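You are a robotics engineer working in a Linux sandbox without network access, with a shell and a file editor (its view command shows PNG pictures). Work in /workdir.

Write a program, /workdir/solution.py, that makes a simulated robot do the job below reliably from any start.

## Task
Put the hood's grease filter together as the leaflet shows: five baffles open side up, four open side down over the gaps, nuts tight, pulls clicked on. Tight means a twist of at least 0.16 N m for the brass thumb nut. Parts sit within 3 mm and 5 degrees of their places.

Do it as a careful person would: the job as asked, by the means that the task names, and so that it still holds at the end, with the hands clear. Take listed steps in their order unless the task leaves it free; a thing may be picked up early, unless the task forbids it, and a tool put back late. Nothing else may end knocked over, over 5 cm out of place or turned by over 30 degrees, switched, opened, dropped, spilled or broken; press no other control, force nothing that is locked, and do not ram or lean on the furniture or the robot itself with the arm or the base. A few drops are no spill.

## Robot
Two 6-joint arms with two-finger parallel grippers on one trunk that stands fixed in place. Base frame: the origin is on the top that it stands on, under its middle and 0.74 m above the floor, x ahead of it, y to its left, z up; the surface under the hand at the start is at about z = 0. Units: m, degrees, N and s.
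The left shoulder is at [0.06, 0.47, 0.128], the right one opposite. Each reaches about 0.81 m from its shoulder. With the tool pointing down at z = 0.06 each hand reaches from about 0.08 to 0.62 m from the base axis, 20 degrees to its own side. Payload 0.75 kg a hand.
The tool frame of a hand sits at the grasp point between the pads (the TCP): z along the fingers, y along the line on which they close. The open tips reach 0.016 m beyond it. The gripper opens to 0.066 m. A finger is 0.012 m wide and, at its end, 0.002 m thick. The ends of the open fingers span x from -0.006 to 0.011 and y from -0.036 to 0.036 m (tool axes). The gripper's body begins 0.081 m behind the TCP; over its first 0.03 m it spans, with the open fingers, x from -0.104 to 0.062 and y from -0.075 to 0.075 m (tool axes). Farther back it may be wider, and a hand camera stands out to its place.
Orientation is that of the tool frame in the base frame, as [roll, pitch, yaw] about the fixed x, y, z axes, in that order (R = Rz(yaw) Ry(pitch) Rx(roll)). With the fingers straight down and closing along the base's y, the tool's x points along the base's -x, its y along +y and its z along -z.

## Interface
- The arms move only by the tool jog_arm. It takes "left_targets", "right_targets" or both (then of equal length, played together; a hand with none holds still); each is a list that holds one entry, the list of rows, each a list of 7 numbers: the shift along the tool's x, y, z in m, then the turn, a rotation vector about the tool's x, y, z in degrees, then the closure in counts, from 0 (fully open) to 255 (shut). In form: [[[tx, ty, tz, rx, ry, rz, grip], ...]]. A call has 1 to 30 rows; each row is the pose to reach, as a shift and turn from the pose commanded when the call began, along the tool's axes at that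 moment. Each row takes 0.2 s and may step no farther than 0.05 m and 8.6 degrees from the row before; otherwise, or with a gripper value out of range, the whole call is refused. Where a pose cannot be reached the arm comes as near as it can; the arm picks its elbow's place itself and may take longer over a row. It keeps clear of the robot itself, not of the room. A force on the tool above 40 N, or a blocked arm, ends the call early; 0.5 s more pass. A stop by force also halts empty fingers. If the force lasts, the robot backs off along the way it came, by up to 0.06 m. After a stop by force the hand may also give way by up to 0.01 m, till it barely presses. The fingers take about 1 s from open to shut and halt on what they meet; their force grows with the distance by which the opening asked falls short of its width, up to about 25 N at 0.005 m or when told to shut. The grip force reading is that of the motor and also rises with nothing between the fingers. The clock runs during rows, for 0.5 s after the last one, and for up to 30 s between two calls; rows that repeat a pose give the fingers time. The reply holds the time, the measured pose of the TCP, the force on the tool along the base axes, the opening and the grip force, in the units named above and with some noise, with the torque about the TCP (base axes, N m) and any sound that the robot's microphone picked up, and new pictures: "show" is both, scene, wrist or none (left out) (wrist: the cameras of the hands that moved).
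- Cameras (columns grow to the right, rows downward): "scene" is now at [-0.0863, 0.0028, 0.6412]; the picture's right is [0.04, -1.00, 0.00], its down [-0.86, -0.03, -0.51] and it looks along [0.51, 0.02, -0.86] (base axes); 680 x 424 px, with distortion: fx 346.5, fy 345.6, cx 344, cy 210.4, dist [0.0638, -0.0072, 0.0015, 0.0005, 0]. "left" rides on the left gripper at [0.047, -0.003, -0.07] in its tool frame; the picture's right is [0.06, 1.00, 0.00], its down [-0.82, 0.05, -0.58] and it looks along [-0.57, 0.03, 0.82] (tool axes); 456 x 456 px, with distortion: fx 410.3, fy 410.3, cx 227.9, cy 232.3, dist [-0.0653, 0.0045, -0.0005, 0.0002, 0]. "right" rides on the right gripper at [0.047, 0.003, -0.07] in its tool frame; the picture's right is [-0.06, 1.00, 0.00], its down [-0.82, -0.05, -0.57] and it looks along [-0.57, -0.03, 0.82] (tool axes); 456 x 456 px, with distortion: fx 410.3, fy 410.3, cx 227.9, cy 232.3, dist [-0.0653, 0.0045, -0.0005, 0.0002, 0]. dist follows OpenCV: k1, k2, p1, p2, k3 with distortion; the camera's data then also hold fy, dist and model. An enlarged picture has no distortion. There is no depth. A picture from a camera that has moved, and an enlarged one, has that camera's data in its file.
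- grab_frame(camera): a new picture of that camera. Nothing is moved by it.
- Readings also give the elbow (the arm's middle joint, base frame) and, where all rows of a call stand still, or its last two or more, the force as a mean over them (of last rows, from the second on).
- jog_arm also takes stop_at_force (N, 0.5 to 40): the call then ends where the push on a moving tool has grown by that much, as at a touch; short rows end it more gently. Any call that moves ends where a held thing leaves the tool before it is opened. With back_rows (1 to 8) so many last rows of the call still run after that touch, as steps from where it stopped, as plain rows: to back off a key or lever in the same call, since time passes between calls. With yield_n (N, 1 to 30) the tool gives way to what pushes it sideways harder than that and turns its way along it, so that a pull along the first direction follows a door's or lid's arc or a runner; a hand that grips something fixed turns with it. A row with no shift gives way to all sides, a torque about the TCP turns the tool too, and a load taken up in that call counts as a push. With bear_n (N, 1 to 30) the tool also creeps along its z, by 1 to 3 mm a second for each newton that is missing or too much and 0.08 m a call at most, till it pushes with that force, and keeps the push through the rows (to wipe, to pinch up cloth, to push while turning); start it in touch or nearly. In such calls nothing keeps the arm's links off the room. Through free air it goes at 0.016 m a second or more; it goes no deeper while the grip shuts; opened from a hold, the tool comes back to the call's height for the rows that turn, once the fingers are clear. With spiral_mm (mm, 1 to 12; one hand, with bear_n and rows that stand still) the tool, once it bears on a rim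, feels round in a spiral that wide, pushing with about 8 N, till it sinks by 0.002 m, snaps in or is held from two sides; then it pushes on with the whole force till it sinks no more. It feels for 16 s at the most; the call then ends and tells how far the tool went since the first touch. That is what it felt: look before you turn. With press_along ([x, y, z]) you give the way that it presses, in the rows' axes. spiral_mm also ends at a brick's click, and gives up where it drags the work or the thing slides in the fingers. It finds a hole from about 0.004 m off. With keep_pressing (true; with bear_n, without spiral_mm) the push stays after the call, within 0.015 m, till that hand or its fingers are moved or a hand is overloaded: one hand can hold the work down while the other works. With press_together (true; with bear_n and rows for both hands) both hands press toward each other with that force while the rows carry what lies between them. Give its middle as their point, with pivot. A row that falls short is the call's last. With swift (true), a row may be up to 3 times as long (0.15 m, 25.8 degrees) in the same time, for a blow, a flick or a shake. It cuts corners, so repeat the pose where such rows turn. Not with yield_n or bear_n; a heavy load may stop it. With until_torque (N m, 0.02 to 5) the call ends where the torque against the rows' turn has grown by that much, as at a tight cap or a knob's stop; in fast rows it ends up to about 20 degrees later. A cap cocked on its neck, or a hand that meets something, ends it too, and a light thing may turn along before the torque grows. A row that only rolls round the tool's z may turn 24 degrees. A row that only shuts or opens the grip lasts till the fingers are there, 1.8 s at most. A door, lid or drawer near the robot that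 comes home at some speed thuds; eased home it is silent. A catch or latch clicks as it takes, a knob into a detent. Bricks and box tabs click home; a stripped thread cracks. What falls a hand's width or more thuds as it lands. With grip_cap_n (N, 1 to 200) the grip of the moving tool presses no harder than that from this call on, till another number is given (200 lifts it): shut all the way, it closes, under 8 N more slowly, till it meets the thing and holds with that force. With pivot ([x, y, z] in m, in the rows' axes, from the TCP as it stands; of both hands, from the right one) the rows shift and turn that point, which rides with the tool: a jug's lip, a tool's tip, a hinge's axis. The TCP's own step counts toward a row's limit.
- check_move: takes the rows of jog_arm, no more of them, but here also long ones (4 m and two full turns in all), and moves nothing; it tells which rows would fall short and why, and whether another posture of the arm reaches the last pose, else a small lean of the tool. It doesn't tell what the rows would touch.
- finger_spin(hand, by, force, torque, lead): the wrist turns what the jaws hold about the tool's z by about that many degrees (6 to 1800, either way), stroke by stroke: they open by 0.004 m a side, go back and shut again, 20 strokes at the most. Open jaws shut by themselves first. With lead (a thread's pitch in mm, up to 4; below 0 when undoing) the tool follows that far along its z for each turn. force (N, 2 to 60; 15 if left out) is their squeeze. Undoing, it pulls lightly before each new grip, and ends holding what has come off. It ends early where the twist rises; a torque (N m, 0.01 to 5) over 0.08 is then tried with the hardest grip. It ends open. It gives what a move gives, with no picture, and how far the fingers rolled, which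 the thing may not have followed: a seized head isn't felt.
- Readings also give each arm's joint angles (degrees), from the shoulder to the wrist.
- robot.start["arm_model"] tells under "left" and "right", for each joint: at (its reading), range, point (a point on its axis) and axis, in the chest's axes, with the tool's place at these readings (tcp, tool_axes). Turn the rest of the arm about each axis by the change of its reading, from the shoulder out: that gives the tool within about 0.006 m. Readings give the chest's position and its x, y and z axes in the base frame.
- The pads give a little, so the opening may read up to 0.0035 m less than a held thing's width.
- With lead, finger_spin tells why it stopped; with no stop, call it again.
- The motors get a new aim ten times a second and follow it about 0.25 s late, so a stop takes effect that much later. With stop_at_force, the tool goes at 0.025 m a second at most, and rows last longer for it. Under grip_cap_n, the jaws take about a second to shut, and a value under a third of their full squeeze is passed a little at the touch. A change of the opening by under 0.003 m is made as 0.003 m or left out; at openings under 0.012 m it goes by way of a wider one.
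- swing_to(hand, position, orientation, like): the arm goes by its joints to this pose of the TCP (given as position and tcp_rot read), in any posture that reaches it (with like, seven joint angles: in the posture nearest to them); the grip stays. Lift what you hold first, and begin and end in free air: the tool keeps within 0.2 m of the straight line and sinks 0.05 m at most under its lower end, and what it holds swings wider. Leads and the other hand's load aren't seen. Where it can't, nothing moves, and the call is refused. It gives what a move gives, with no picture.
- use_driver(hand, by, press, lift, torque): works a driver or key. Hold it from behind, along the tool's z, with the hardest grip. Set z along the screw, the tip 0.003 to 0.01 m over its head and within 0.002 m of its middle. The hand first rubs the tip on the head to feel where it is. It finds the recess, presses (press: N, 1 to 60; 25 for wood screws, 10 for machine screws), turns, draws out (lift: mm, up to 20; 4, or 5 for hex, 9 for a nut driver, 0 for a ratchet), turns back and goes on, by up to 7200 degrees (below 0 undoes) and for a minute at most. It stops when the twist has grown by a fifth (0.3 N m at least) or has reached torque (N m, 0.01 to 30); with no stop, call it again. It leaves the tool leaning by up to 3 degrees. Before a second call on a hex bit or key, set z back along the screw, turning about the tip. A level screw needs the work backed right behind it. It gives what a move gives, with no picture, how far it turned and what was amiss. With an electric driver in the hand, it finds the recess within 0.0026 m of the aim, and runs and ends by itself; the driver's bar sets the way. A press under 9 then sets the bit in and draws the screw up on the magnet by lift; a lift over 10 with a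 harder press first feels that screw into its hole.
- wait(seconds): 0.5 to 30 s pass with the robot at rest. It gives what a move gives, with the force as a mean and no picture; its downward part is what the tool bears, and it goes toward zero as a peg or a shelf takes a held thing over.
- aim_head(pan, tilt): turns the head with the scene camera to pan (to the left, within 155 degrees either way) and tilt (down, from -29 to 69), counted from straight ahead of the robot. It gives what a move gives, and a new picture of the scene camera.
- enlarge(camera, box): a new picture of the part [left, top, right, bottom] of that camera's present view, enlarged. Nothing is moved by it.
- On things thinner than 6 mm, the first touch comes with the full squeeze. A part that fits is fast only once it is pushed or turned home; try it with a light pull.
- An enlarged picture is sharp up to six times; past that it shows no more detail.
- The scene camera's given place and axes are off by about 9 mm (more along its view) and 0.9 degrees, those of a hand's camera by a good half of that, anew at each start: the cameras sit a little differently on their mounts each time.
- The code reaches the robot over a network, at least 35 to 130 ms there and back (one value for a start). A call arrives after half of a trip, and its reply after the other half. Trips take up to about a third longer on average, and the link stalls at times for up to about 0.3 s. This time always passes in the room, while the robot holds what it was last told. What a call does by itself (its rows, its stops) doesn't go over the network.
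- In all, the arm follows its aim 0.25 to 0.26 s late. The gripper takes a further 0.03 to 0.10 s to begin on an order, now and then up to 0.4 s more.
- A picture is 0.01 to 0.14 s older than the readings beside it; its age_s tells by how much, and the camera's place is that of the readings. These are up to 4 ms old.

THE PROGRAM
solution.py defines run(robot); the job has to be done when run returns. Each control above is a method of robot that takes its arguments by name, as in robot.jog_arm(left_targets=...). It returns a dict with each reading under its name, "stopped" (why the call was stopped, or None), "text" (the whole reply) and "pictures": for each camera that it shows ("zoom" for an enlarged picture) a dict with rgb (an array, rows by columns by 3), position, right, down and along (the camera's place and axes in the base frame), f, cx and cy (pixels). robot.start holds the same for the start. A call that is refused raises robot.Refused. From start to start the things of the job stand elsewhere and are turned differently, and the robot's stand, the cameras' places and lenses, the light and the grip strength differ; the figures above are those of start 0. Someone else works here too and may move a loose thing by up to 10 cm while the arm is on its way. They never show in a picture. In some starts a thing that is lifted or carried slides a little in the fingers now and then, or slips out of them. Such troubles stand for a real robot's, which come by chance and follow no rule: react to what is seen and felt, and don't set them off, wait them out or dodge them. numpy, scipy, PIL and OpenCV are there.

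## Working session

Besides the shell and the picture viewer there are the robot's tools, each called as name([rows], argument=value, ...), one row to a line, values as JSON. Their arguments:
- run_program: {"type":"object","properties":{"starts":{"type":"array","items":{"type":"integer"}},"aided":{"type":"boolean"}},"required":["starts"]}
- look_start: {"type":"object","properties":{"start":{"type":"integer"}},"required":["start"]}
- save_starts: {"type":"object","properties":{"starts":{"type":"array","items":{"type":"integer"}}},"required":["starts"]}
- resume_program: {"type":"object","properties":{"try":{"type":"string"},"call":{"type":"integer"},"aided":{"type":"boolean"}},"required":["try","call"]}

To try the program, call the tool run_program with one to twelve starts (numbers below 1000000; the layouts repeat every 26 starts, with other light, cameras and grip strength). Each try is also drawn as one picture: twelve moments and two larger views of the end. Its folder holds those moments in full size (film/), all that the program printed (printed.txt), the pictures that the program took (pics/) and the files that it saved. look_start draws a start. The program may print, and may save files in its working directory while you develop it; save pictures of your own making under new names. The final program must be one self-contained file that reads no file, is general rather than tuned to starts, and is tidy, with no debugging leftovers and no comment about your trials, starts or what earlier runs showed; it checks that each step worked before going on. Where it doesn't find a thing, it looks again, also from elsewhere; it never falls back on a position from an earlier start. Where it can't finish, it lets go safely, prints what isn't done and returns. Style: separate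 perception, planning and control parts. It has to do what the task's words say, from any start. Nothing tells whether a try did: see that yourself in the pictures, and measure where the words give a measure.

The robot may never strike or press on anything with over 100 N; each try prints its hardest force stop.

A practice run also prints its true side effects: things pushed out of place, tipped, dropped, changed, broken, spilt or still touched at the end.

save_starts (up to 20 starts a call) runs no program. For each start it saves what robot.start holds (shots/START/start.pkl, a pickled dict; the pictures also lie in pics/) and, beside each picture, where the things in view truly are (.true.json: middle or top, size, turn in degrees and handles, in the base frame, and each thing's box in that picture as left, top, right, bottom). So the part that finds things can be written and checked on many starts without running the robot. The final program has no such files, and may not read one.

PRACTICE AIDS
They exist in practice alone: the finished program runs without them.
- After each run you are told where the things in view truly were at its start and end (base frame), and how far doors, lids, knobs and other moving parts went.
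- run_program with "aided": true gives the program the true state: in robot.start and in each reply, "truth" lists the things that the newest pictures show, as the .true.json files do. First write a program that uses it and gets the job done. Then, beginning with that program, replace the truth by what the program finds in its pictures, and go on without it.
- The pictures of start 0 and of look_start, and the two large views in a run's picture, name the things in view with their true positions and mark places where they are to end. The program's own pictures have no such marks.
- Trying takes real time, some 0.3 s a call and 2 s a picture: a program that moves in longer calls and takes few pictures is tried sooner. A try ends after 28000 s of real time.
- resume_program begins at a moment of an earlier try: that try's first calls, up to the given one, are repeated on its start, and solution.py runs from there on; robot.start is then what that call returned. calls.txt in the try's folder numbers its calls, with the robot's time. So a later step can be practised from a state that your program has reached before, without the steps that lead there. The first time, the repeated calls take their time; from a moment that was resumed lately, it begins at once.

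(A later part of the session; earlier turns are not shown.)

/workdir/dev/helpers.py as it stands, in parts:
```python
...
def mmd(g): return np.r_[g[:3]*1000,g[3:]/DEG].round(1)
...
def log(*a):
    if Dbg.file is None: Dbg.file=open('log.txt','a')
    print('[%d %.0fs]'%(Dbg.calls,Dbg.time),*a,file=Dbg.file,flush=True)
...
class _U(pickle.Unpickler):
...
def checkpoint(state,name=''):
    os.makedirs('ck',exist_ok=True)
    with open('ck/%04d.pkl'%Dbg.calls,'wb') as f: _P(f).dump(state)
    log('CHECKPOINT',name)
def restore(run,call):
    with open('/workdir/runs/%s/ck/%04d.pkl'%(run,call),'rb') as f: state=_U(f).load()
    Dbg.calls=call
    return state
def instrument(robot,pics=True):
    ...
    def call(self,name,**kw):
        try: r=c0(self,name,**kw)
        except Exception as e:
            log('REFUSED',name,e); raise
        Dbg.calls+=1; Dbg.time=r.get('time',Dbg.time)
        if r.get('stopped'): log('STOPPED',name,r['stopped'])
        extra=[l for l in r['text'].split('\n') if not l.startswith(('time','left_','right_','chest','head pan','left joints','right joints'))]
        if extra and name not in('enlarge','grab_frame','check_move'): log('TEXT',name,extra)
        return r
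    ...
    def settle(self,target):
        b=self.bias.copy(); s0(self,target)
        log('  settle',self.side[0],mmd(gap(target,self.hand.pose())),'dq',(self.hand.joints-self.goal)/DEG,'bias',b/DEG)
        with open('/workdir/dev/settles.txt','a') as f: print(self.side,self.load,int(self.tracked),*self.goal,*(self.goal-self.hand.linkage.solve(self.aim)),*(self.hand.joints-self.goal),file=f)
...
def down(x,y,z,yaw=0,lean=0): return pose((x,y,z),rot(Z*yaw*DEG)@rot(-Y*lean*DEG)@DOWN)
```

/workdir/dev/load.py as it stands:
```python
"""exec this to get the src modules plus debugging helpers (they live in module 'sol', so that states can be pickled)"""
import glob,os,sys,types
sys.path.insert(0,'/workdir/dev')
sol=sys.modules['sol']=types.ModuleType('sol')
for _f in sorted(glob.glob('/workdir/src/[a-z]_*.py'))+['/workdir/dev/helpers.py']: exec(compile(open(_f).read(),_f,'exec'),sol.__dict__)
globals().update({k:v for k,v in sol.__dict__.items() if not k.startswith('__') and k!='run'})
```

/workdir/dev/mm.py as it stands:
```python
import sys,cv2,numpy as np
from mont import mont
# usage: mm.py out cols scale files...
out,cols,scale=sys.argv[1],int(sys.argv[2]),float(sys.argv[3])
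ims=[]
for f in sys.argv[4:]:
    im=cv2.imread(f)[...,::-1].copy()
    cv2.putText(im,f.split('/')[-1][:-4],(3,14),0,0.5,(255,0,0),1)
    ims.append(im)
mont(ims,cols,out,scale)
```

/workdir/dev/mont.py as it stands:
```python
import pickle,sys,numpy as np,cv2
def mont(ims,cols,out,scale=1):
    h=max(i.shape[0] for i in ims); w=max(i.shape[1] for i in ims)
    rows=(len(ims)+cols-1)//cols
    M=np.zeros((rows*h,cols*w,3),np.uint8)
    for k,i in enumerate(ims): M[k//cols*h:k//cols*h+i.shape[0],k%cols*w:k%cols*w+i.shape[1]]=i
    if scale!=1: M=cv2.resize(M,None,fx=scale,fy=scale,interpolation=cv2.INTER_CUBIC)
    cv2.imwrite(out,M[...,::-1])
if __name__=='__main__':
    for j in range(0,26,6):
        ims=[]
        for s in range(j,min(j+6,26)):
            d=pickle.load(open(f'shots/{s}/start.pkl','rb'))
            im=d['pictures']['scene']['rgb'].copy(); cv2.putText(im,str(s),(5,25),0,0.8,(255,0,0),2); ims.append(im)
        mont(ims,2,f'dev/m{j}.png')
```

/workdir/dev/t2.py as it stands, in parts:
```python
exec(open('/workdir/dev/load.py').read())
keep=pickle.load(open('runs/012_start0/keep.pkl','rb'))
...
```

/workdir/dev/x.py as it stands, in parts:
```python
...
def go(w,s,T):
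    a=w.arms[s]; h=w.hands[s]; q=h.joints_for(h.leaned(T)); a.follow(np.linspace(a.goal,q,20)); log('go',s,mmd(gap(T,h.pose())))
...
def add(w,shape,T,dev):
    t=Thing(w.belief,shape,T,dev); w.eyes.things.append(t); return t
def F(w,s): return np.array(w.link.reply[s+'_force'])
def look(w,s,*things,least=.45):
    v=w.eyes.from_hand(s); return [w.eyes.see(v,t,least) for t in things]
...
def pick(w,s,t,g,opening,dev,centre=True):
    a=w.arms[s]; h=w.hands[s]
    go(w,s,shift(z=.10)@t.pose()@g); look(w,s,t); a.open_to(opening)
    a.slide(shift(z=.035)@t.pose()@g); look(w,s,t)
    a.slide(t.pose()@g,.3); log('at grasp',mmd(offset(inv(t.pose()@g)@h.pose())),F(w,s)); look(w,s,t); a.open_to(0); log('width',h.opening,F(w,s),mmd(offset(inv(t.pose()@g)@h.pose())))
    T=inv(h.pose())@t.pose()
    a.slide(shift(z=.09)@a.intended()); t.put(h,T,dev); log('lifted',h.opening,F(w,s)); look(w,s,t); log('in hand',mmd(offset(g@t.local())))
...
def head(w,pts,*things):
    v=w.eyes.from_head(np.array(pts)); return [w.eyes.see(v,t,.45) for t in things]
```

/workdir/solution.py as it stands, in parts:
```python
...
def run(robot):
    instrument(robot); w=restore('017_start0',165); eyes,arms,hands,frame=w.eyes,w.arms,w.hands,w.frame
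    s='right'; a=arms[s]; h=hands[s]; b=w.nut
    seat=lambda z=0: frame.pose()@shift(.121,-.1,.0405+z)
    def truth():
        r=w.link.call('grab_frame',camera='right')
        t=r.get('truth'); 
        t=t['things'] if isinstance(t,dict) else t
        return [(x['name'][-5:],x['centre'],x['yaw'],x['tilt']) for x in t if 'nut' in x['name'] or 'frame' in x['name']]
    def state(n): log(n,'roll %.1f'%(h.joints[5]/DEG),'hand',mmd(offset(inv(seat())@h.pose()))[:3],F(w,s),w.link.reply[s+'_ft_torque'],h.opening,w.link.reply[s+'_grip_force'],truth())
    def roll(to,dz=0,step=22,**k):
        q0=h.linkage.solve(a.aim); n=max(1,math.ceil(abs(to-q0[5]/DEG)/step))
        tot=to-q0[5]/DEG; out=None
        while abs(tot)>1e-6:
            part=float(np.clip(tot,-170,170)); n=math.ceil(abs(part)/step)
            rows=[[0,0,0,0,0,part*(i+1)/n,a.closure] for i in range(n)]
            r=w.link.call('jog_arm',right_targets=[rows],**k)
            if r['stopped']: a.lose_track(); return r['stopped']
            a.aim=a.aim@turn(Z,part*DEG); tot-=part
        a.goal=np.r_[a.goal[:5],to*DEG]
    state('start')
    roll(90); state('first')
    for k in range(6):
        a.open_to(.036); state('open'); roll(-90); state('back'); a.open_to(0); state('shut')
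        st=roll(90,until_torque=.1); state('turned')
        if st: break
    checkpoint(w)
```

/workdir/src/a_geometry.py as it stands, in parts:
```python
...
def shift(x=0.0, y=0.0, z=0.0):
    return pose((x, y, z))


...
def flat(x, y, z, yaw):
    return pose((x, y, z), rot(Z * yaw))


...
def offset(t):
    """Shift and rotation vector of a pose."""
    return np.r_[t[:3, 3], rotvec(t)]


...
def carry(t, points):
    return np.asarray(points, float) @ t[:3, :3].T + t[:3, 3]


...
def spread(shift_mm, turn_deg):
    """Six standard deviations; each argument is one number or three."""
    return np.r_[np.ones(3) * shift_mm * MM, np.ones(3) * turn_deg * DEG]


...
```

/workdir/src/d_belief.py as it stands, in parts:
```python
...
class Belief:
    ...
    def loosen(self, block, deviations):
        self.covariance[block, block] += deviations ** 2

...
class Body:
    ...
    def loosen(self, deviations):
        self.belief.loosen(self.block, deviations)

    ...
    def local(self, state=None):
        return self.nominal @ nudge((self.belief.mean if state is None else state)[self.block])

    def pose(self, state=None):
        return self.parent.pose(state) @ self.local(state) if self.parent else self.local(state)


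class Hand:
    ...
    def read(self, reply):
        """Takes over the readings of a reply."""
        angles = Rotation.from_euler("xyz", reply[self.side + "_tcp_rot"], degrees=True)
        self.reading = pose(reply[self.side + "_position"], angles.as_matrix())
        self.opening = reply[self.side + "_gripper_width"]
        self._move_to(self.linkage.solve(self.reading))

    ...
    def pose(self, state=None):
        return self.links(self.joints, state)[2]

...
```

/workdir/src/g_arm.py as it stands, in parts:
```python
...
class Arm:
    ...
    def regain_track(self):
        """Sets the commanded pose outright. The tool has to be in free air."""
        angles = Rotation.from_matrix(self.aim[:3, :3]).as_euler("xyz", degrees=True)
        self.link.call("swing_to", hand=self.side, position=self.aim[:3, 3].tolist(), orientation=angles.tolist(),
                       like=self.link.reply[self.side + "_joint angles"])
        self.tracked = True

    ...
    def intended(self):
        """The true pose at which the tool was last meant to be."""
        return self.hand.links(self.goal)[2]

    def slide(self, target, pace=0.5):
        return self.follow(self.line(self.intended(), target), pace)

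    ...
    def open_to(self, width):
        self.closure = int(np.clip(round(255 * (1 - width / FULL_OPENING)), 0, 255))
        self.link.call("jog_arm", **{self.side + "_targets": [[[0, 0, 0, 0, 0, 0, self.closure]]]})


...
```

```bash
cd /workdir && cat runs/018_start0/log.txt | cut -c1-260; python - <<'E'
import json
d=json.load(open('/workdir/shots/0/pics/000_scene.true.json'))
print(d.keys()); 
for t in d['things']:
    if 'baffle' not in t['name']: print(t)
E
```

```text
[166 0s] start roll 1.6 hand [-0.1  1.  20.7] [0.  0.4 2.6] [-0.08, 0.15, 0.0] 0.0231 25.6 [('frame', [0.325, 0.076, 0.025], -89.0, 0), ('b nut', [0.446, -0.023, 0.05], 21.0, 5), ('b nut', [0.115, -0.09, 0.007], -2.0, 0)]
[168 190s] first roll 89.6 hand [ 0.6  0.4 17.3] [ 0.4 -0.1  2.5] [-0.31, 0.19, 0.01] 0.0239 24.5 [('frame', [0.325, 0.076, 0.025], -89.0, 0), ('b nut', [0.447, -0.022, 0.047], -66.0, 0), ('b nut', [0.115, -0.09, 0.007], -2.0, 0)]
[170 191s] open roll 89.6 hand [ 1.4  1.1 17.8] [-4.8 -5.7 -0.1] [0.03, -0.04, 0.04] 0.0364 0.1 [('frame', [0.325, 0.076, 0.025], -89.0, 0), ('b nut', [0.447, -0.022, 0.047], -66.0, 0), ('b nut', [0.115, -0.09, 0.007], -2.0, 0)]
[173 194s] back roll -89.8 hand [ 1.1  1.4 17.7] [2.2 3.3 1.4] [-0.05, 0.13, -0.01] 0.0364 0.2 [('frame', [0.325, 0.076, 0.025], -89.0, 0), ('b nut', [0.447, -0.022, 0.047], -66.0, 0), ('b nut', [0.115, -0.09, 0.007], -2.0, 0)]
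[175 195s] shut roll -89.9 hand [ 1.   1.3 16.6] [3.7 3.5 2.3] [-0.12, 0.11, 0.03] 0.0234 24.7 [('frame', [0.326, 0.076, 0.025], -89.0, 0), ('b nut', [0.447, -0.022, 0.047], -66.0, 0), ('b nut', [0.115, -0.09, 0.007], -2.0, 0)]
[178 198s] turned roll 89.7 hand [ 0.3  2.3 16. ] [-3.6 -4.5  0.8] [-0.02, -0.09, 0.05] 0.0234 24.4 [('frame', [0.326, 0.076, 0.025], -89.0, 0), ('b nut', [0.447, -0.022, 0.046], 114.0, 0), ('b nut', [0.115, -0.09, 0.007], -2.0, 0)]
[180 199s] open roll 90.1 hand [-0.   1.9 15.9] [-3.5 -3.7 -0.2] [0.1, -0.09, 0.05] 0.0364 0.1 [('frame', [0.326, 0.076, 0.025], -89.0, 0), ('b nut', [0.447, -0.022, 0.046], 114.0, 0), ('b nut', [0.115, -0.09, 0.007], -2.0, 0)]
[183 202s] back roll -89.6 hand [ 0.5  2.5 17.7] [1.7 1.1 0.7] [-0.12, 0.05, -0.03] 0.0364 0.0 [('frame', [0.326, 0.076, 0.025], -89.0, 0), ('b nut', [0.447, -0.022, 0.046], 114.0, 0), ('b nut', [0.115, -0.09, 0.007], -2.0, 0)]
[185 203s] shut roll -89.9 hand [ 0.2  2.4 17.1] [3.8 3.7 3.6] [-0.17, 0.09, -0.05] 0.0234 25.2 [('frame', [0.326, 0.076, 0.025], -89.0, 0), ('b nut', [0.448, -0.021, 0.046], 114.0, 0), ('b nut', [0.115, -0.09, 0.007], -2.0, 0)]
[188 208s] turned roll 89.5 hand [ 1.3  1.7 16.5] [3.4 2.9 1.8] [-0.2, 0.11, -0.02] 0.0234 25.6 [('frame', [0.326, 0.076, 0.025], -89.0, 0), ('b nut', [0.447, -0.022, 0.046], -66.0, 0), ('b nut', [0.115, -0.09, 0.007], -2.0, 0)]
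[190 209s] open roll 89.8 hand [ 1.3  1.8 16.2] [2.9 3.6 1.8] [-0.13, 0.08, -0.05] 0.0364 0.0 [('frame', [0.326, 0.076, 0.025], -89.0, 0), ('b nut', [0.447, -0.022, 0.046], -66.0, 0), ('b nut', [0.115, -0.09, 0.007], -2.0, 0)]
[193 212s] back roll -89.9 hand [ 1.   2.  14.6] [0.9 0.5 0.3] [-0.06, -0.06, 0.0] 0.0364 0.0 [('frame', [0.326, 0.076, 0.025], -89.0, 0), ('b nut', [0.447, -0.022, 0.046], -66.0, 0), ('b nut', [0.115, -0.09, 0.007], -2.0, 0)]
[195 213s] shut roll -89.9 hand [ 1.   1.9 14.6] [ 2.8  3.7 -0.2] [-0.08, 0.02, -0.01] 0.0234 25.1 [('frame', [0.326, 0.076, 0.025], -89.0, 0), ('b nut', [0.447, -0.022, 0.046], -66.0, 0), ('b nut', [0.115, -0.09, 0.007], -2.0, 0)]
[198 218s] turned roll 89.6 hand [ 0.7  2.1 14.3] [ 0.8  0.  -0.1] [-0.07, 0.05, 0.01] 0.0234 24.8 [('frame', [0.326, 0.076, 0.025], -89.0, 0), ('b nut', [0.447, -0.022, 0.045], 114.0, 0), ('b nut', [0.115, -0.09, 0.007], -2.0, 0)]
[200 219s] open roll 89.9 hand [ 0.7  1.8 15.1] [-4.2 -6.3 -0.8] [0.11, -0.05, 0.03] 0.0364 0.1 [('frame', [0.326, 0.076, 0.025], -89.0, 0), ('b nut', [0.447, -0.022, 0.045], 114.0, 0), ('b nut', [0.115, -0.09, 0.007], -2.0, 0)]
[203 222s] back roll -89.6 hand [-0.7  1.6 13.4] [-1.6 -3.  -0.6] [0.02, 0.03, 0.0] 0.0364 0.1 [('frame', [0.326, 0.076, 0.025], -89.0, 0), ('b nut', [0.447, -0.022, 0.045], 114.0, 0), ('b nut', [0.115, -0.09, 0.007], -2.0, 0)]
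[205 223s] shut roll -90.1 hand [ 0.1  2.3 17.8] [3.5 3.4 4.5] [-0.22, 0.19, -0.03] 0.0234 24.7 [('frame', [0.326, 0.076, 0.025], -89.0, 0), ('b nut', [0.447, -0.022, 0.045], 114.0, 0), ('b nut', [0.115, -0.09, 0.007], -2.0, 0)]
[208 226s] turned roll 89.3 hand [ 1.2  0.8 17.3] [4.3 3.2 4.6] [-0.22, 0.04, 0.01] 0.0234 25.3 [('frame', [0.326, 0.076, 0.025], -89.0, 0), ('b nut', [0.447, -0.022, 0.044], -66.0, 0), ('b nut', [0.115, -0.09, 0.007], -2.0, 0)]
[210 227s] open roll 90.1 hand [ 1.4  1.1 16.9] [0.9 1.4 0.9] [-0.05, 0.01, -0.03] 0.0356 0.1 [('frame', [0.326, 0.076, 0.025], -89.0, 0), ('b nut', [0.447, -0.022, 0.045], -66.0, 0), ('b nut', [0.115, -0.09, 0.007], -2.0, 0)]
[213 230s] back roll -89.8 hand [ 0.9  1.4 17.4] [-0.4 -0.9  0.4] [-0.02, 0.09, 0.0] 0.0356 0.1 [('frame', [0.326, 0.076, 0.025], -89.0, 0), ('b nut', [0.447, -0.022, 0.045], -66.0, 0), ('b nut', [0.115, -0.09, 0.007], -2.0, 0)]
[215 231s] shut roll -90.1 hand [ 0.9  1.4 17.1] [-2.2 -2.3  0.3] [-0.1, 0.02, -0.03] 0.0234 24.7 [('frame', [0.326, 0.076, 0.025], -89.0, 0), ('b nut', [0.447, -0.022, 0.045], -66.0, 0), ('b nut', [0.115, -0.09, 0.007], -2.0, 0)]
[218 236s] turned roll 89.3 hand [ 0.4  2.1 15.7] [-0.3  0.5 -0.3] [-0.25, 0.02, 0.04] 0.0234 25.3 [('frame', [0.326, 0.076, 0.025], -89.0, 0), ('b nut', [0.447, -0.022, 0.044], 114.0, 0), ('b nut', [0.115, -0.09, 0.007], -2.0, 0)]
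[220 237s] open roll 90.0 hand [ 0.4  2.1 15.6] [-0.4 -1.7 -1.5] [0.06, -0.03, -0.02] 0.0364 0.0 [('frame', [0.326, 0.076, 0.025], -89.0, 0), ('b nut', [0.447, -0.022, 0.044], 114.0, 0), ('b nut', [0.115, -0.09, 0.007], -2.0, 0)]
[223 240s] back roll -89.9 hand [ 0.7  2.4 17.4] [-2.1 -2.4 -0.4] [0.07, -0.09, 0.01] 0.0364 0.2 [('frame', [0.326, 0.076, 0.025], -89.0, 0), ('b nut', [0.447, -0.022, 0.044], 114.0, 0), ('b nut', [0.115, -0.09, 0.007], -2.0, 0)]
[225 241s] shut roll -90.0 hand [ 0.5  2.2 17.2] [1.6 2.8 1.7] [-0.2, 0.13, -0.02] 0.0234 24.9 [('frame', [0.326, 0.076, 0.025], -89.0, 0), ('b nut', [0.448, -0.022, 0.044], 114.0, 0), ('b nut', [0.115, -0.09, 0.007], -2.0, 0)]
[228 246s] turned roll 89.4 hand [ 1.   1.5 16.6] [-2.  -3.7  0. ] [-0.14, -0.07, 0.04] 0.0234 24.8 [('frame', [0.326, 0.076, 0.025], -89.0, 0), ('b nut', [0.447, -0.022, 0.044], -66.0, 0), ('b nut', [0.115, -0.09, 0.007], -2.0, 0)]
[228 246s] CHECKPOINT 
dict_keys(['time_s', 'things'])
{'name': 'filter frame', 'centre': [0.37, 0.07, 0.025], 'size': [0.288, 0.272, 0.049], 'yaw': -90.0, 'tilt': 0, 'foot_top_z': [0.0, 0.049], 'box': [248, 121, 392, 233]}
{'name': 'blue clamp bar', 'centre': [0.493, 0.395, 0.021], 'size': [0.288, 0.036, 0.006], 'yaw': -90.0, 'tilt': 0, 'foot_top_z': [0.018, 0.024], 'box': [126, 119, 253, 135]}
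{'name': 'blue clamp bar', 'centre': [0.486, -0.245, 0.021], 'size': [0.288, 0.036, 0.006], 'yaw': -90.0, 'tilt': 0, 'foot_top_z': [0.018, 0.024], 'box': [399, 126, 528, 142]}
{'name': 'black pull', 'centre': [0.39, -0.34, 0.023], 'size': [0.024, 0.023, 0.028], 'yaw': 90.0, 'tilt': 0, 'foot_top_z': [0.009, 0.037], 'box': [506, 160, 521, 174]}
{'name': 'black pull', 'centre': [0.071, -0.299, 0.014], 'size': [0.024, 0.023, 0.028], 'yaw': -29.0, 'tilt': 0, 'foot_top_z': [0.0, 0.028], 'box': [518, 308, 537, 324]}
{'name': 'brass thumb nut', 'centre': [0.279, -0.489, 0.007], 'size': [0.026, 0.026, 0.013], 'yaw': -25.0, 'tilt': 0, 'foot_top_z': [0.0, 0.013], 'box': [591, 211, 607, 223]}
{'name': 'brass thumb nut', 'centre': [0.115, -0.09, 0.007], 'size': [0.026, 0.026, 0.013], 'yaw': -2.0, 'tilt': 0, 'foot_top_z': [0.0, 0.013], 'box': [395, 281, 410, 296]}
```

```bash
cd /workdir && python - <<'E'
s=open('solution.py').read()
s=s.replace("restore('017_start0',165)","restore('018_start0',228)")
s=s.replace("w.link.reply[s+'_ft_torque']","'T %.3f'%(h.reading[:3,2]@w.link.reply[s+'_ft_torque'])").replace(" or 'frame' in x['name']]"," and x['centre'][0]>.3]")
s=s[:s.index("    state('start')")]+'''    state('start')
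    for k in range(8):
        a.open_to(.036); a.slide(shift(z=-.0006)@a.intended()); roll(-120); state('back'); a.open_to(0); state('shut')
        checkpoint(w)
        st=roll(120,until_torque=.06); state('turned')
        if st: break
    a.open_to(.036); state('open'); a.regain_track(); roll(-60); a.open_to(0); state('shut'); checkpoint(w)
    for k in range(1,20):
        roll(-60+k*(2 if k<10 else 5)); state('tighten')
'''
open('solution.py','w').write(s)
E
```

```text
(no output)
```

resume_program(try="018_start0", call=228, aided=true)

```text
start 0: the program ran to its end; ended at 323 s after 94 calls; force stops 0; side effects: filter nut is still touched; picture: runs/019_start0/film.png
truly, at the start (base frame, m): filter frame middle [0.37, 0.07, 0.025], turned -90.0 degrees; filter baffle middle [0.33, 0.511, 0.016], turned 90.0 degrees; filter baffle middle [0.33, 0.453, 0.016], turned 90.0 degrees; filter baffle middle [0.33, 0.395, 0.016], turned -90.0 degrees; filter baffle middle [0.33, 0.337, 0.016], turned 90.0 degrees; filter baffle middle [0.33, 0.279, 0.016], turned -90.0 degrees; filter baffle middle [0.323, -0.12, 0.016], turned 90.0 degrees; filter baffle middle [0.323, -0.176, 0.016], turned -90.0 degrees; filter baffle middle [0.323, -0.232, 0.016], turned 90.0 degrees; filter baffle middle [0.324, -0.288, 0.016], turned 90.0 degrees; blue clamp bar middle [0.493, 0.395, 0.021], turned -90.0 degrees; blue clamp bar middle [0.486, -0.245, 0.021], turned -90.0 degrees; black pull middle [0.39, -0.34, 0.023], turned 90.0 degrees; black pull middle [0.071, -0.299, 0.014], turned -29.0 degrees; brass thumb nut middle [0.279, -0.489, 0.007], turned -25.0 degrees; brass thumb nut middle [0.115, -0.09, 0.007], turned -2.0 degrees
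truly, at the end (base frame, m): filter frame middle [0.323, 0.074, 0.025], turned -90.0 degrees; filter baffle middle [0.33, 0.511, 0.016], turned 90.0 degrees; filter baffle middle [0.33, 0.453, 0.016], turned 90.0 degrees; filter baffle middle [0.322, 0.121, 0.011], turned -90.0 degrees; filter baffle middle [0.33, 0.337, 0.016], turned 90.0 degrees; filter baffle middle [0.322, 0.169, 0.011], turned -90.0 degrees; filter baffle middle [0.323, -0.12, 0.016], turned 90.0 degrees; filter baffle middle [0.323, -0.176, 0.016], turned -90.0 degrees; filter baffle middle [0.323, -0.232, 0.016], turned 90.0 degrees; filter baffle middle [0.324, -0.288, 0.016], turned 90.0 degrees; blue clamp bar middle [0.443, 0.073, 0.031], turned -90.0 degrees; blue clamp bar middle [0.486, -0.245, 0.021], turned -90.0 degrees; black pull middle [0.39, -0.34, 0.023], turned 90.0 degrees; black pull middle [0.071, -0.299, 0.014], turned -29.0 degrees; brass thumb nut middle [0.442, -0.027, 0.04], turned -99.0 degrees; brass thumb nut middle [0.115, -0.09, 0.007], turned -2.0 degrees
```

```bash
cd /workdir && cat runs/019_start0/log.txt | cut -c1-200
```

```text
[229 0s] start roll 89.4 hand [ 1.   1.5 16.6] [-2.  -3.7  0. ] T -0.054 0.0234 24.8 [('b nut', [0.447, -0.022, 0.044], -66.0, 0)]
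[234 252s] back roll -119.8 hand [-0.1  0.4 15.4] [ 5.1  6.5 -0.3] T 0.022 0.0364 0.0 [('b nut', [0.447, -0.022, 0.044], -66.0, 0)]
[236 252s] shut roll -120.1 hand [-0.5  0.8 15.6] [6.3 8.8 0.1] T 0.019 0.025 24.9 [('b nut', [0.447, -0.022, 0.044], -67.0, 0)]
[236 252s] CHECKPOINT 
[239 257s] turned roll 119.4 hand [-0.7 -0.3 15.3] [-1.3 -2.  -0.5] T -0.042 0.0234 24.8 [('b nut', [0.446, -0.024, 0.043], 40.0, 0)]
[244 263s] back roll -119.5 hand [-0.3  0.6 16.3] [ 2.8  3.3 -0.4] T -0.044 0.0364 0.1 [('b nut', [0.446, -0.024, 0.043], 40.0, 0)]
[246 264s] shut roll -119.8 hand [ 0.8 -0.5 15.2] [7.6 7.8 0.3] T 0.022 0.0242 24.6 [('b nut', [0.446, -0.023, 0.043], 44.0, 0)]
[246 264s] CHECKPOINT 
[249 269s] turned roll 119.6 hand [-2.1  1.2 15.8] [-4.7 -5.7 -1.2] T -0.018 0.0234 24.6 [('b nut', [0.445, -0.025, 0.042], 173.0, 0)]
[254 275s] back roll -119.7 hand [-0.5  0.9 16.5] [2.4 3.5 0.8] T -0.009 0.0364 0.1 [('b nut', [0.445, -0.025, 0.042], 173.0, 0)]
[256 276s] shut roll -119.9 hand [ 1.2 -0.9 15. ] [4.8 7.3 0.1] T 0.011 0.0242 25.3 [('b nut', [0.446, -0.023, 0.042], 177.0, 0)]
[256 276s] CHECKPOINT 
[259 281s] turned roll 119.6 hand [-3.1  2.1 15.3] [4.  5.  0.6] T -0.078 0.0234 25.1 [('b nut', [0.445, -0.025, 0.042], -52.0, 0)]
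[264 286s] back roll -119.5 hand [-1.1  1.4 16.7] [3.5 4.2 0.1] T 0.025 0.0364 0.0 [('b nut', [0.445, -0.025, 0.042], -52.0, 0)]
[266 288s] shut roll -119.7 hand [ 0.8 -0.8 16.8] [ 2.3  2.2 -0.4] T 0.004 0.0242 24.7 [('b nut', [0.446, -0.023, 0.042], -46.0, 0)]
[266 288s] CHECKPOINT 
[269 292s] turned roll 119.3 hand [-2.4  1.6 16.7] [0.4 1.7 0.5] T -0.026 0.0234 24.7 [('b nut', [0.445, -0.024, 0.041], 84.0, 0)]
[274 298s] back roll -120.0 hand [-1.3  1.4 15.4] [-2.7 -3.5 -1.7] T 0.014 0.0364 0.0 [('b nut', [0.445, -0.024, 0.041], 83.0, 0)]
[276 299s] shut roll -120.1 hand [-0.5  0.3 15.6] [ 1.2  2.2 -0.2] T -0.032 0.025 25.8 [('b nut', [0.446, -0.023, 0.041], 85.0, 0)]
[276 299s] CHECKPOINT 
[277 302s] STOPPED jog_arm stopped in row 8 (right hand): the torque grew by the amount asked; the commanded pose is now the measured one
[277 302s] TEXT jog_arm ['stopped in row 8 (right hand): the torque grew by the amount asked; the commanded pose is now the measured one']
[278 302s] turned roll 47.6 hand [-1.9  1.3 15.5] [1.4 1.9 3.2] T 0.095 0.0234 25.0 [('b nut', [0.448, -0.022, 0.041], -68.0, 0)]
[280 303s] open roll 47.1 hand [-1.9  1.3 15.4] [2.9 3.1 0.4] T 0.000 0.0364 0.0 [('b nut', [0.448, -0.022, 0.041], -68.0, 0)]
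[284 306s] shut roll -59.8 hand [-0.6  1.4 13.7] [ 8.1  9.1 -0.1] T -0.005 0.0252 24.7 [('b nut', [0.447, -0.022, 0.041], -68.0, 0)]
[284 306s] CHECKPOINT 
[286 307s] tighten roll -58.8 hand [-0.3  1.7 13.8] [ 2.   2.4 -0.3] T -0.096 0.0252 25.3 [('b nut', [0.447, -0.022, 0.041], -69.0, 0)]
[288 308s] tighten roll -56.6 hand [-0.6  1.4 13.8] [ 3.7  3.6 -0.6] T -0.119 0.025 25.0 [('b nut', [0.447, -0.022, 0.041], -70.0, 0)]
[290 309s] tighten roll -54.3 hand [-1.5 -0.1 14.1] [-8.1 -9.9 -1.5] T -0.055 0.025 24.4 [('b nut', [0.445, -0.024, 0.041], -71.0, 0)]
[292 310s] tighten roll -52.4 hand [-1.9 -0.1 13.9] [ 1.   0.8 -0.5] T -0.069 0.0247 25.2 [('b nut', [0.445, -0.024, 0.041], -71.0, 0)]
[294 310s] tighten roll -50.5 hand [-2.   0.2 13.9] [1.6 1.8 0.8] T -0.023 0.0247 24.7 [('b nut', [0.445, -0.024, 0.041], -71.0, 0)]
[296 311s] tighten roll -48.2 hand [-2.   0.3 14.1] [0.  0.7 0.8] T -0.082 0.0242 25.6 [('b nut', [0.445, -0.024, 0.041], -71.0, 0)]
[298 312s] tighten roll -45.7 hand [-2.   0.9 14. ] [1.6 3.5 0. ] T -0.017 0.0239 25.1 [('b nut', [0.445, -0.024, 0.041], -71.0, 0)]
[300 313s] tighten roll -43.9 hand [-2.5  0.6 14. ] [4.3 4.9 2.5] T 0.040 0.0237 24.4 [('b nut', [0.445, -0.025, 0.04], -70.0, 0)]
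[302 314s] tighten roll -42.5 hand [-2.3  1.  14.1] [ 2.1  2.8 -0.2] T -0.075 0.0234 25.4 [('b nut', [0.445, -0.025, 0.041], -70.0, 0)]
[304 315s] tighten roll -13.1 hand [-1.5  0.8 14.2] [7.1 7.  0.6] T -0.443 0.0234 24.7 [('b nut', [0.444, -0.025, 0.04], -95.0, 0)]
[306 316s] tighten roll -7.4 hand [-1.7  0.6 14.6] [1.  0.3 0.6] T -0.349 0.0239 24.5 [('b nut', [0.443, -0.026, 0.04], -98.0, 0)]
[308 316s] tighten roll -2.2 hand [-1.2  0.6 14.5] [-1.4 -3.3  0. ] T -0.287 0.0244 24.9 [('b nut', [0.443, -0.026, 0.04], -98.0, 0)]
[310 318s] tighten roll 3.3 hand [-1.6 -0.6 14.8] [-1.4 -1.5 -0.2] T -0.217 0.0247 24.9 [('b nut', [0.443, -0.026, 0.04], -98.0, 0)]
[312 318s] tighten roll 8.4 hand [-0.8 -0.4 14.8] [-0.5 -2.8  0.6] T -0.191 0.025 24.7 [('b nut', [0.443, -0.026, 0.04], -98.0, 0)]
[314 319s] tighten roll 14.0 hand [-0.2 -0.7 14.9] [ 4.9  3.8 -0.1] T -0.146 0.025 24.8 [('b nut', [0.443, -0.026, 0.04], -98.0, 0)]
[316 320s] tighten roll 19.0 hand [ 0.4 -0.7 15.2] [-1.2 -3.2  0.4] T -0.076 0.0247 25.2 [('b nut', [0.443, -0.026, 0.04], -98.0, 0)]
[318 321s] tighten roll 24.7 hand [ 0.5 -1.2 15. ] [4.9 5.6 0.1] T -0.020 0.0242 25.2 [('b nut', [0.443, -0.026, 0.04], -98.0, 0)]
[320 322s] tighten roll 29.8 hand [ 0.8 -1.5 15.5] [-6.9 -9.9 -1.1] T 0.035 0.0237 24.9 [('b nut', [0.442, -0.027, 0.04], -99.0, 0)]
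[322 322s] tighten roll 33.3 hand [ 0.7 -2.4 15.4] [5.9 5.7 5.1] T -0.272 0.0234 25.3 [('b nut', [0.442, -0.027, 0.04], -99.0, 0)]
```

```bash
cd /workdir
cat > solution.py <<'E'
exec(open('/workdir/dev/load.py').read())
exec(open('/workdir/dev/x.py').read(),sol.__dict__); globals().update({k:v for k,v in sol.__dict__.items() if not k.startswith('__')})
def run(robot):
    instrument(robot); w=restore('019_start0',284); eyes,arms,hands,frame=w.eyes,w.arms,w.hands,w.frame
    s='right'; a=arms[s]; h=hands[s]; b=w.nut
    def truth():
        r=w.link.call('grab_frame',camera='right'); t=r.get('truth'); t=t['things'] if isinstance(t,dict) else t
        return [(x['name'][-5:],x['centre'],x['yaw'],x['tilt']) for x in t if 'pull' in x['name'] and x['centre'][0]>.25]
    a.open_to(.04); a.load=0; b.put(frame,shift(.121,-.1,.0405),spread(.3,.02)); a.slide(shift(-.04,-.04,.09)@a.intended())
    frame.loosen(spread((2,2,0),(0,0,.7)))
    b=w.pull=add(w,PULL,shift(.393,-.34,.023),spread((5,5,.05),.02))
    pick(w,s,b,down(0,0,.015),.05,spread((1,.7,.5),(1,1,.1))); a.load=.02
    seat=lambda z=0: frame.pose()@shift(0,-.135,.042+z)
    def at(z): return flat(*seat(z)[:3,3],45*DEG)@down(0,0,0)@pose(-b.local()[:3,3])
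    err=lambda: mmd(offset(inv(seat())@b.pose()))
    go(w,s,at(.07)); look(w,s,frame,w.bar,b); log('err',err())
    a.slide(at(.04)); look(w,s,frame,w.bar,b); log('err',err())
    a.slide(at(.016)); look(w,s,frame,w.bar,b); log('err',err())
    a.settle(at(.016)); look(w,s,frame,w.bar,b); log('err',err(),F(w,s))
    pts=carry(seat(),box((-.04,.04),(-.04,.04),(0,.03)))
    head(w,pts,frame,w.bar,b); log('err',err())
    checkpoint(w,'pull hover')
    T=at(0)
    for z in (.010,.005,0,-.005,-.01,-.015,-.02,-.025):
        a.slide(shift(z=z)@T,.1); b.loosen(spread((.1,.1,1),.3)); look(w,s,frame,w.bar,b); log('err',z,err(),F(w,s),h.opening,mmd(offset(b.local()))[:3],truth())
    head(w,pts,frame,w.bar,b); log('err',err())
E
```

```text
(no output)
```

resume_program(try="019_start0", call=284, aided=true)

```text
start 0: the program ran to its end; ended at 344 s after 46 calls; force stops 0; side effects: filter pull is still touched; picture: runs/020_start0/film.png
truly, at the start (base frame, m): filter frame middle [0.37, 0.07, 0.025], turned -90.0 degrees; filter baffle middle [0.33, 0.511, 0.016], turned 90.0 degrees; filter baffle middle [0.33, 0.453, 0.016], turned 90.0 degrees; filter baffle middle [0.33, 0.395, 0.016], turned -90.0 degrees; filter baffle middle [0.33, 0.337, 0.016], turned 90.0 degrees; filter baffle middle [0.33, 0.279, 0.016], turned -90.0 degrees; filter baffle middle [0.323, -0.12, 0.016], turned 90.0 degrees; filter baffle middle [0.323, -0.176, 0.016], turned -90.0 degrees; filter baffle middle [0.323, -0.232, 0.016], turned 90.0 degrees; filter baffle middle [0.324, -0.288, 0.016], turned 90.0 degrees; blue clamp bar middle [0.493, 0.395, 0.021], turned -90.0 degrees; blue clamp bar middle [0.486, -0.245, 0.021], turned -90.0 degrees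; black pull middle [0.39, -0.34, 0.023], turned 90.0 degrees; black pull middle [0.071, -0.299, 0.014], turned -29.0 degrees; brass thumb nut middle [0.279, -0.489, 0.007], turned -25.0 degrees; brass thumb nut middle [0.115, -0.09, 0.007], turned -2.0 degrees
truly, at the end (base frame, m): filter frame middle [0.326, 0.076, 0.025], turned -89.0 degrees; filter baffle middle [0.33, 0.511, 0.016], turned 90.0 degrees; filter baffle middle [0.33, 0.453, 0.016], turned 90.0 degrees; filter baffle middle [0.324, 0.124, 0.011], turned -89.0 degrees; filter baffle middle [0.33, 0.337, 0.016], turned 90.0 degrees; filter baffle middle [0.323, 0.172, 0.011], turned -89.0 degrees; filter baffle middle [0.323, -0.12, 0.016], turned 90.0 degrees; filter baffle middle [0.323, -0.176, 0.016], turned -90.0 degrees; filter baffle middle [0.323, -0.232, 0.016], turned 90.0 degrees; filter baffle middle [0.324, -0.288, 0.016], turned 90.0 degrees; blue clamp bar middle [0.446, 0.077, 0.031], turned -89.0 degrees; blue clamp bar middle [0.486, -0.245, 0.021], turned -90.0 degrees; black pull middle [0.328, -0.058, 0.043], turned 135.0 degrees; black pull middle [0.071, -0.299, 0.014], turned -29.0 degrees; brass thumb nut middle [0.447, -0.022, 0.041], turned -68.0 degrees; brass thumb nut middle [0.115, -0.09, 0.007], turned -2.0 degrees
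```

```bash
cd /workdir && cat runs/020_start0/log.txt | cut -c1-200 | grep -v "fit bar\|fit frame"; python dev/mm.py dev/a.png 3 0.8 $(ls runs/020_start0/fits/*.jpg | sed -n '2p;4p;6p;8p;9p;12p;14p;17p;18p')
```

```text
[287 313s] go right [ 0.2  1.3 -0.1  0.2 -0.3  0.3]
[288 313s]   fit pull sup 0.60 ext 71 |u| 0.9 [ 2.2 -1.3  0.7  0.  -0.1 -0. ] 0.07s
[291 316s]   fit pull sup 0.60 ext 86 |u| 1.6 [ 0.2  0.3  1.1  0.1 -0.1 -0. ] 0.05s
[292 318s] at grasp [-0.5 -0.1 -0.5 -0.1 -0.4  0.2] [-0.8 -0.2  1.7]
[293 318s]   fit pull sup 0.66 ext 92 |u| 1.0 [-0.4  0.1  0.4  0.  -0.   0. ] 0.04s
[294 319s] width 0.0226 [-1.5 -0.9  2.2] [-0.2 -0.6  1.   0.  -0.1  0.2]
[295 321s] lifted 0.0226 [ 0.7 -0.3 -3.3]
[296 321s]   fit pull sup 0.66 ext 76 |u| 3.3 [-0.3 -1.   1.5  0.1  1.   0. ] 0.05s
[296 321s] in hand [-0.5 -0.4  2.3  0.1  1.1  0.2]
[297 324s] go right [-0.2 -0.9  2.3  0.3 -0.   0. ]
[298 324s]   fit pull sup 0.72 ext 78 |u| 1.2 [-0.2  0.   0.2 -0.   0.4 -0. ] 0.03s
[298 324s] err [-1.4 -1.6 73.4 -0.1  1.2 44.2]
[300 326s]   fit pull sup 0.76 ext 76 |u| 0.9 [-0.1  0.   0.2 -0.1  0.2  0. ] 0.03s
[300 326s] err [ 1.1 -0.2 40.9 -0.4  1.2 44.2]
[302 327s]   fit pull sup 0.73 ext 75 |u| 0.7 [-0.1  0.   0.1 -0.   0.1 -0. ] 0.04s
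[302 327s] err [ 1.   0.2 17.2 -0.6  1.5 44.2]
[303 330s]   settle r [ 0.5 -0.4  0.4  0.  -0.2 -0.1] dq [-0.01 -0.11  0.11 -0.17 -0.11  0.09] bias [ 0.01  0.1  -0.22 -0.08  0.18  0.04]
[304 330s]   fit pull sup 0.72 ext 75 |u| 0.5 [-0.1  0.   0.1 -0.   0.1 -0. ] 0.03s
[304 330s] err [ 0.9 -0.7 16.4 -0.7  1.5 44.1] [-0.1  0.4 -0.6]
[305 330s]   fit pull sup 0.71 ext 24 |u| 0.9 [ 0.1  0.1 -0.2 -0.  -0.  -0. ] 0.02s
[305 330s] err [ 0.9 -0.6 16.2 -0.8  1.5 44.1]
[305 330s] CHECKPOINT pull hover
[307 332s]   fit pull sup 0.69 ext 75 |u| 0.5 [-0.1 -0.   0.1 -0.1  0.1 -0. ] 0.03s
[308 332s] err 0.01 [-0.1 -0.5 12.2 -0.7  1.7 44.1] [-1.8 -1.2  5.8] 0.0226 [ 1.  -0.4 12.2] [(' pull', [0.328, -0.059, 0.051], 135.0, 0)]
[310 334s]   fit pull sup 0.58 ext 75 |u| 0.9 [ 0.1 -0.1  0.2  0.1  0.2 -0. ] 0.03s
[311 334s] err 0.005 [ 1.3  1.   8.4 -0.4  1.4 44.2] [0.7 1.2 2.1] 0.0226 [ 0.9 -0.5 12. ] [(' pull', [0.329, -0.058, 0.046], 136.0, 7)]
[313 336s]   fit pull sup 0.59 ext 75 |u| 0.9 [ 0.1 -0.1 -0.1 -0.   0.1 -0. ] 0.04s
[314 336s] err 0 [ 0.8  0.8  4.4 -0.6  1.7 44.2] [-1.4 -2.9  6.8] 0.0226 [ 0.8 -0.5 12.2] [(' pull', [0.328, -0.058, 0.043], 136.0, 7)]
[316 337s]   fit pull sup 0.63 ext 76 |u| 0.9 [ 0.1 -0.  -0.1 -0.1  0.3 -0. ] 0.04s
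[317 337s] err -0.005 [ 0.7  1.   3.8 -0.6  2.  44.2] [-2.1 -1.9 16. ] 0.0226 [ 0.7 -0.6 12.3] [(' pull', [0.329, -0.058, 0.043], 136.0, 7)]
[319 339s]   fit pull sup 0.61 ext 76 |u| 1.0 [ 0.1 -0.  -0.1 -0.1  0.4 -0. ] 0.04s
[320 339s] err -0.01 [ 0.7  1.2  3.5 -0.7  2.1 44.1] [-5.3 -6.7 20.6] 0.0226 [ 0.6 -0.6 12.3] [(' pull', [0.329, -0.058, 0.043], 136.0, 7)]
[322 340s]   fit pull sup 0.62 ext 76 |u| 0.3 [-0.   0.   0.2 -0.   0.1 -0. ] 0.03s
[323 340s] err -0.015 [ 1.   1.4  3.1 -0.6  1.9 44.2] [-6.2 -8.9 25.6] 0.0226 [ 0.6 -0.6 12.1] [(' pull', [0.329, -0.058, 0.043], 136.0, 8)]
[325 342s]   fit pull sup 0.39 ext 78 |u| 2.2 [-0.2  0.   2.2 -0.2 -0.   0. ] 0.03s
[326 342s] err -0.02 [ 2.6  3.  -1.3 -0.3  1.3 44.2] [-3.7 -5.8 21.9] 0.0226 [ 0.6 -0.6 12.1] [(' pull', [0.328, -0.058, 0.043], 135.0, 6)]
[328 344s]   fit pull sup 0.49 ext 71 |u| 2.7 [-0.1 -0.2  3.3  0.3  0.2  0. ] 0.03s
[329 344s] err -0.025 [ 2.9  3.1  0.3 -0.1  1.5 44.2] [-5.4 -9.  27. ] 0.0211 [ 0.6 -0.8  8.8] [(' pull', [0.328, -0.058, 0.043], 135.0, 6)]
[330 344s]   fit pull sup 0.34 ext 17 |u| 0.2 [-0. -0.  0.  0.  0.  0.] 0.02s
[330 344s] err [ 2.9  3.1  0.3 -0.1  1.5 44.2]
```

View /workdir/dev/a.png

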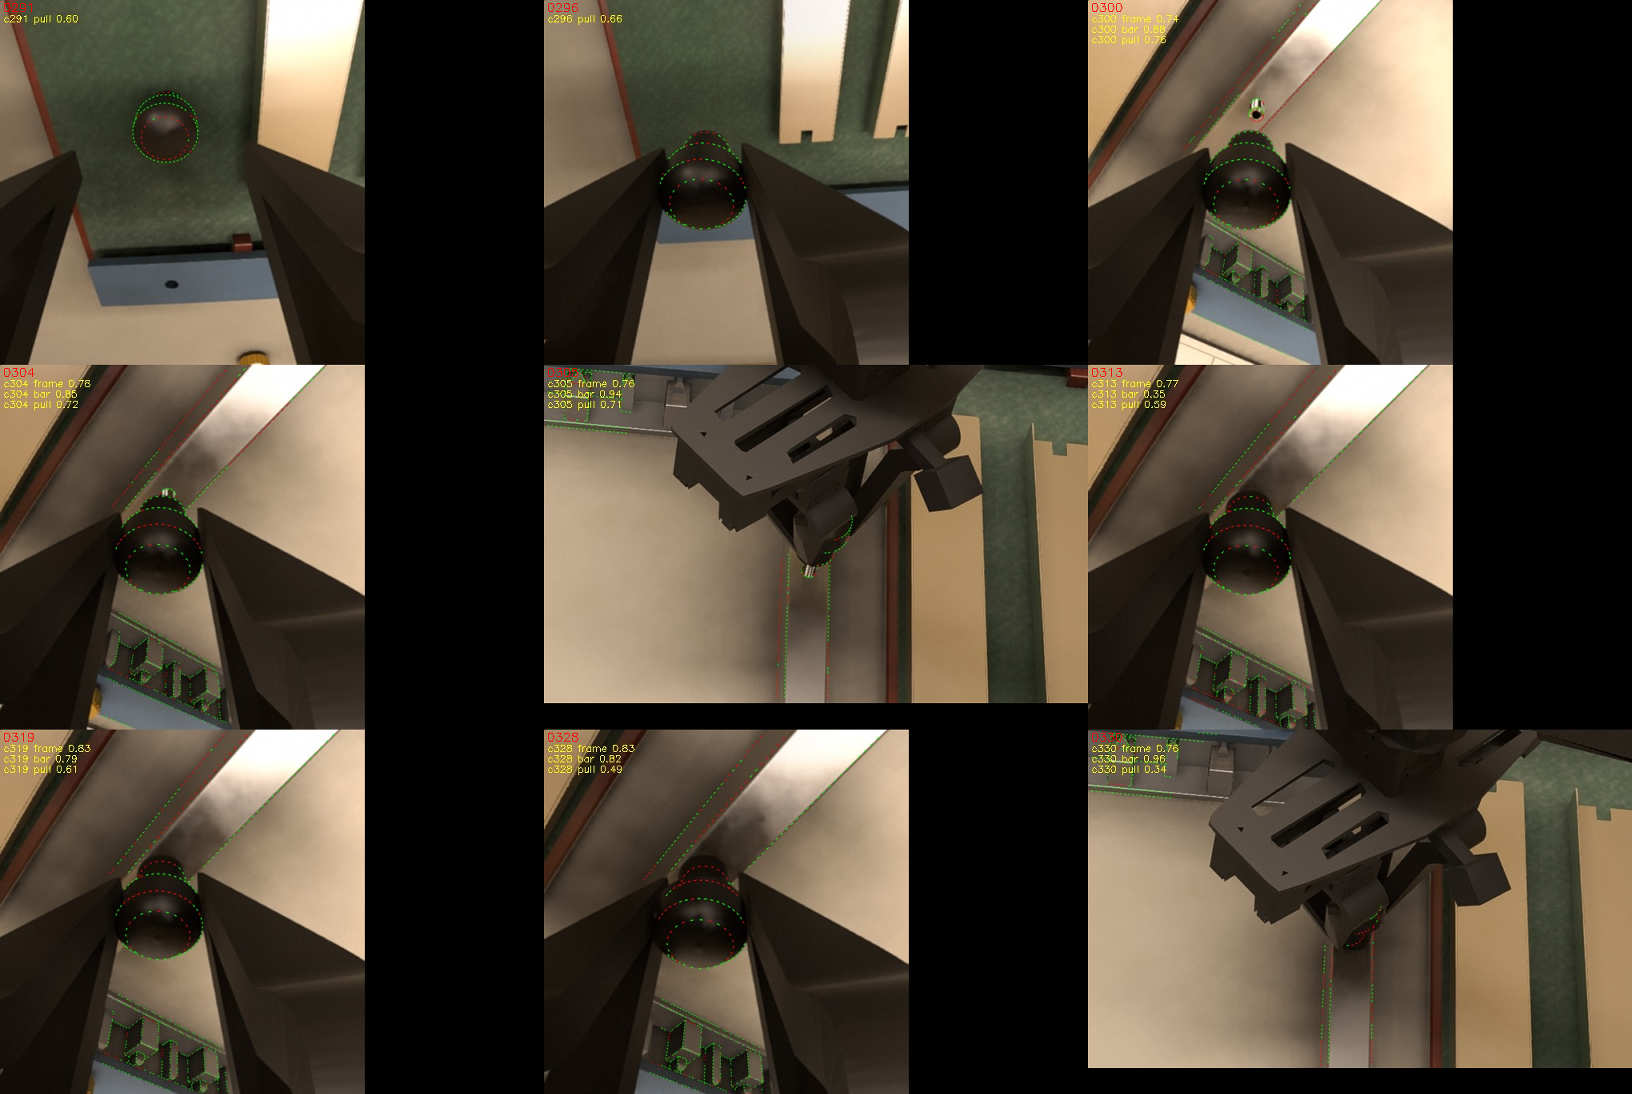

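```bash
cd /workdir && cat > solution.py <<'E'
exec(open('/workdir/dev/load.py').read())
exec(open('/workdir/dev/x.py').read(),sol.__dict__); globals().update({k:v for k,v in sol.__dict__.items() if not k.startswith('__')})
def run(robot):
    instrument(robot); w=restore('020_start0',305); eyes,arms,hands,frame=w.eyes,w.arms,w.hands,w.frame
    s='right'; a=arms[s]; h=hands[s]; b=w.pull
    def truth():
        r=w.link.call('grab_frame',camera='right'); t=r.get('truth'); t=t['things'] if isinstance(t,dict) else t
        return [(x['name'][-5:],x['centre'],x['yaw'],x['tilt']) for x in t if 'pull' in x['name'] and x['centre'][0]>.25]
    seat=lambda z=0: frame.pose()@shift(0,-.135,.042+z)
    def at(z): return flat(*seat(z)[:3,3],45*DEG)@down(0,0,0)@shift(.001,0,-.015)
    def st(n): log(n,mmd(offset(inv(seat())@h.pose()))[:3],F(w,s),h.opening,truth())
    for z in (.01,.005,.002):
        a.slide(at(z),.1); st(z)
    a.open_to(.04); st('open'); checkpoint(w)
    b.put(frame,shift(0,-.135,.042),spread((.5,.5,2),1)); look(w,s,frame,b); log(mmd(offset(b.local())))
    a.slide(at(.001),.1); a.open_to(0); st('regrip')
    for z in (-.002,-.005,-.008,-.012,-.016,-.02):
        a.slide(at(z),.1); st(z)
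    a.slide(at(0),.1); st('back')
    for z in (.003,.006,.009,.012):
        a.slide(at(z),.1); st(z)
E
```

```text
(no output)
```

resume_program(try="020_start0", call=305, aided=true)

```text
start 0: the program ran to its end; ended at 353 s after 34 calls; force stops 0; side effects: filter pull is still touched; picture: runs/021_start0/film.png
truly, at the start (base frame, m): filter frame middle [0.37, 0.07, 0.025], turned -90.0 degrees; filter baffle middle [0.33, 0.511, 0.016], turned 90.0 degrees; filter baffle middle [0.33, 0.453, 0.016], turned 90.0 degrees; filter baffle middle [0.33, 0.395, 0.016], turned -90.0 degrees; filter baffle middle [0.33, 0.337, 0.016], turned 90.0 degrees; filter baffle middle [0.33, 0.279, 0.016], turned -90.0 degrees; filter baffle middle [0.323, -0.12, 0.016], turned 90.0 degrees; filter baffle middle [0.323, -0.176, 0.016], turned -90.0 degrees; filter baffle middle [0.323, -0.232, 0.016], turned 90.0 degrees; filter baffle middle [0.324, -0.288, 0.016], turned 90.0 degrees; blue clamp bar middle [0.493, 0.395, 0.021], turned -90.0 degrees; blue clamp bar middle [0.486, -0.245, 0.021], turned -90.0 degrees; black pull middle [0.39, -0.34, 0.023], turned 90.0 degrees; black pull middle [0.071, -0.299, 0.014], turned -29.0 degrees; brass thumb nut middle [0.279, -0.489, 0.007], turned -25.0 degrees; brass thumb nut middle [0.115, -0.09, 0.007], turned -2.0 degrees
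truly, at the end (base frame, m): filter frame middle [0.324, 0.073, 0.029], turned -90.0 degrees; filter baffle middle [0.33, 0.511, 0.016], turned 90.0 degrees; filter baffle middle [0.33, 0.453, 0.016], turned 90.0 degrees; filter baffle middle [0.323, 0.121, 0.014], turned -90.0 degrees; filter baffle middle [0.33, 0.337, 0.016], turned 90.0 degrees; filter baffle middle [0.322, 0.168, 0.013], turned -90.0 degrees; filter baffle middle [0.323, -0.12, 0.016], turned 90.0 degrees; filter baffle middle [0.323, -0.176, 0.016], turned -90.0 degrees; filter baffle middle [0.323, -0.232, 0.016], turned 90.0 degrees; filter baffle middle [0.324, -0.288, 0.016], turned 90.0 degrees; blue clamp bar middle [0.444, 0.074, 0.035], turned -89.0 degrees; blue clamp bar middle [0.486, -0.245, 0.021], turned -90.0 degrees; black pull middle [0.325, -0.061, 0.051], turned 139.0 degrees; black pull middle [0.071, -0.299, 0.014], turned -29.0 degrees; brass thumb nut middle [0.444, -0.025, 0.048], turned -68.0 degrees; brass thumb nut middle [0.115, -0.09, 0.007], turned -2.0 degrees
```

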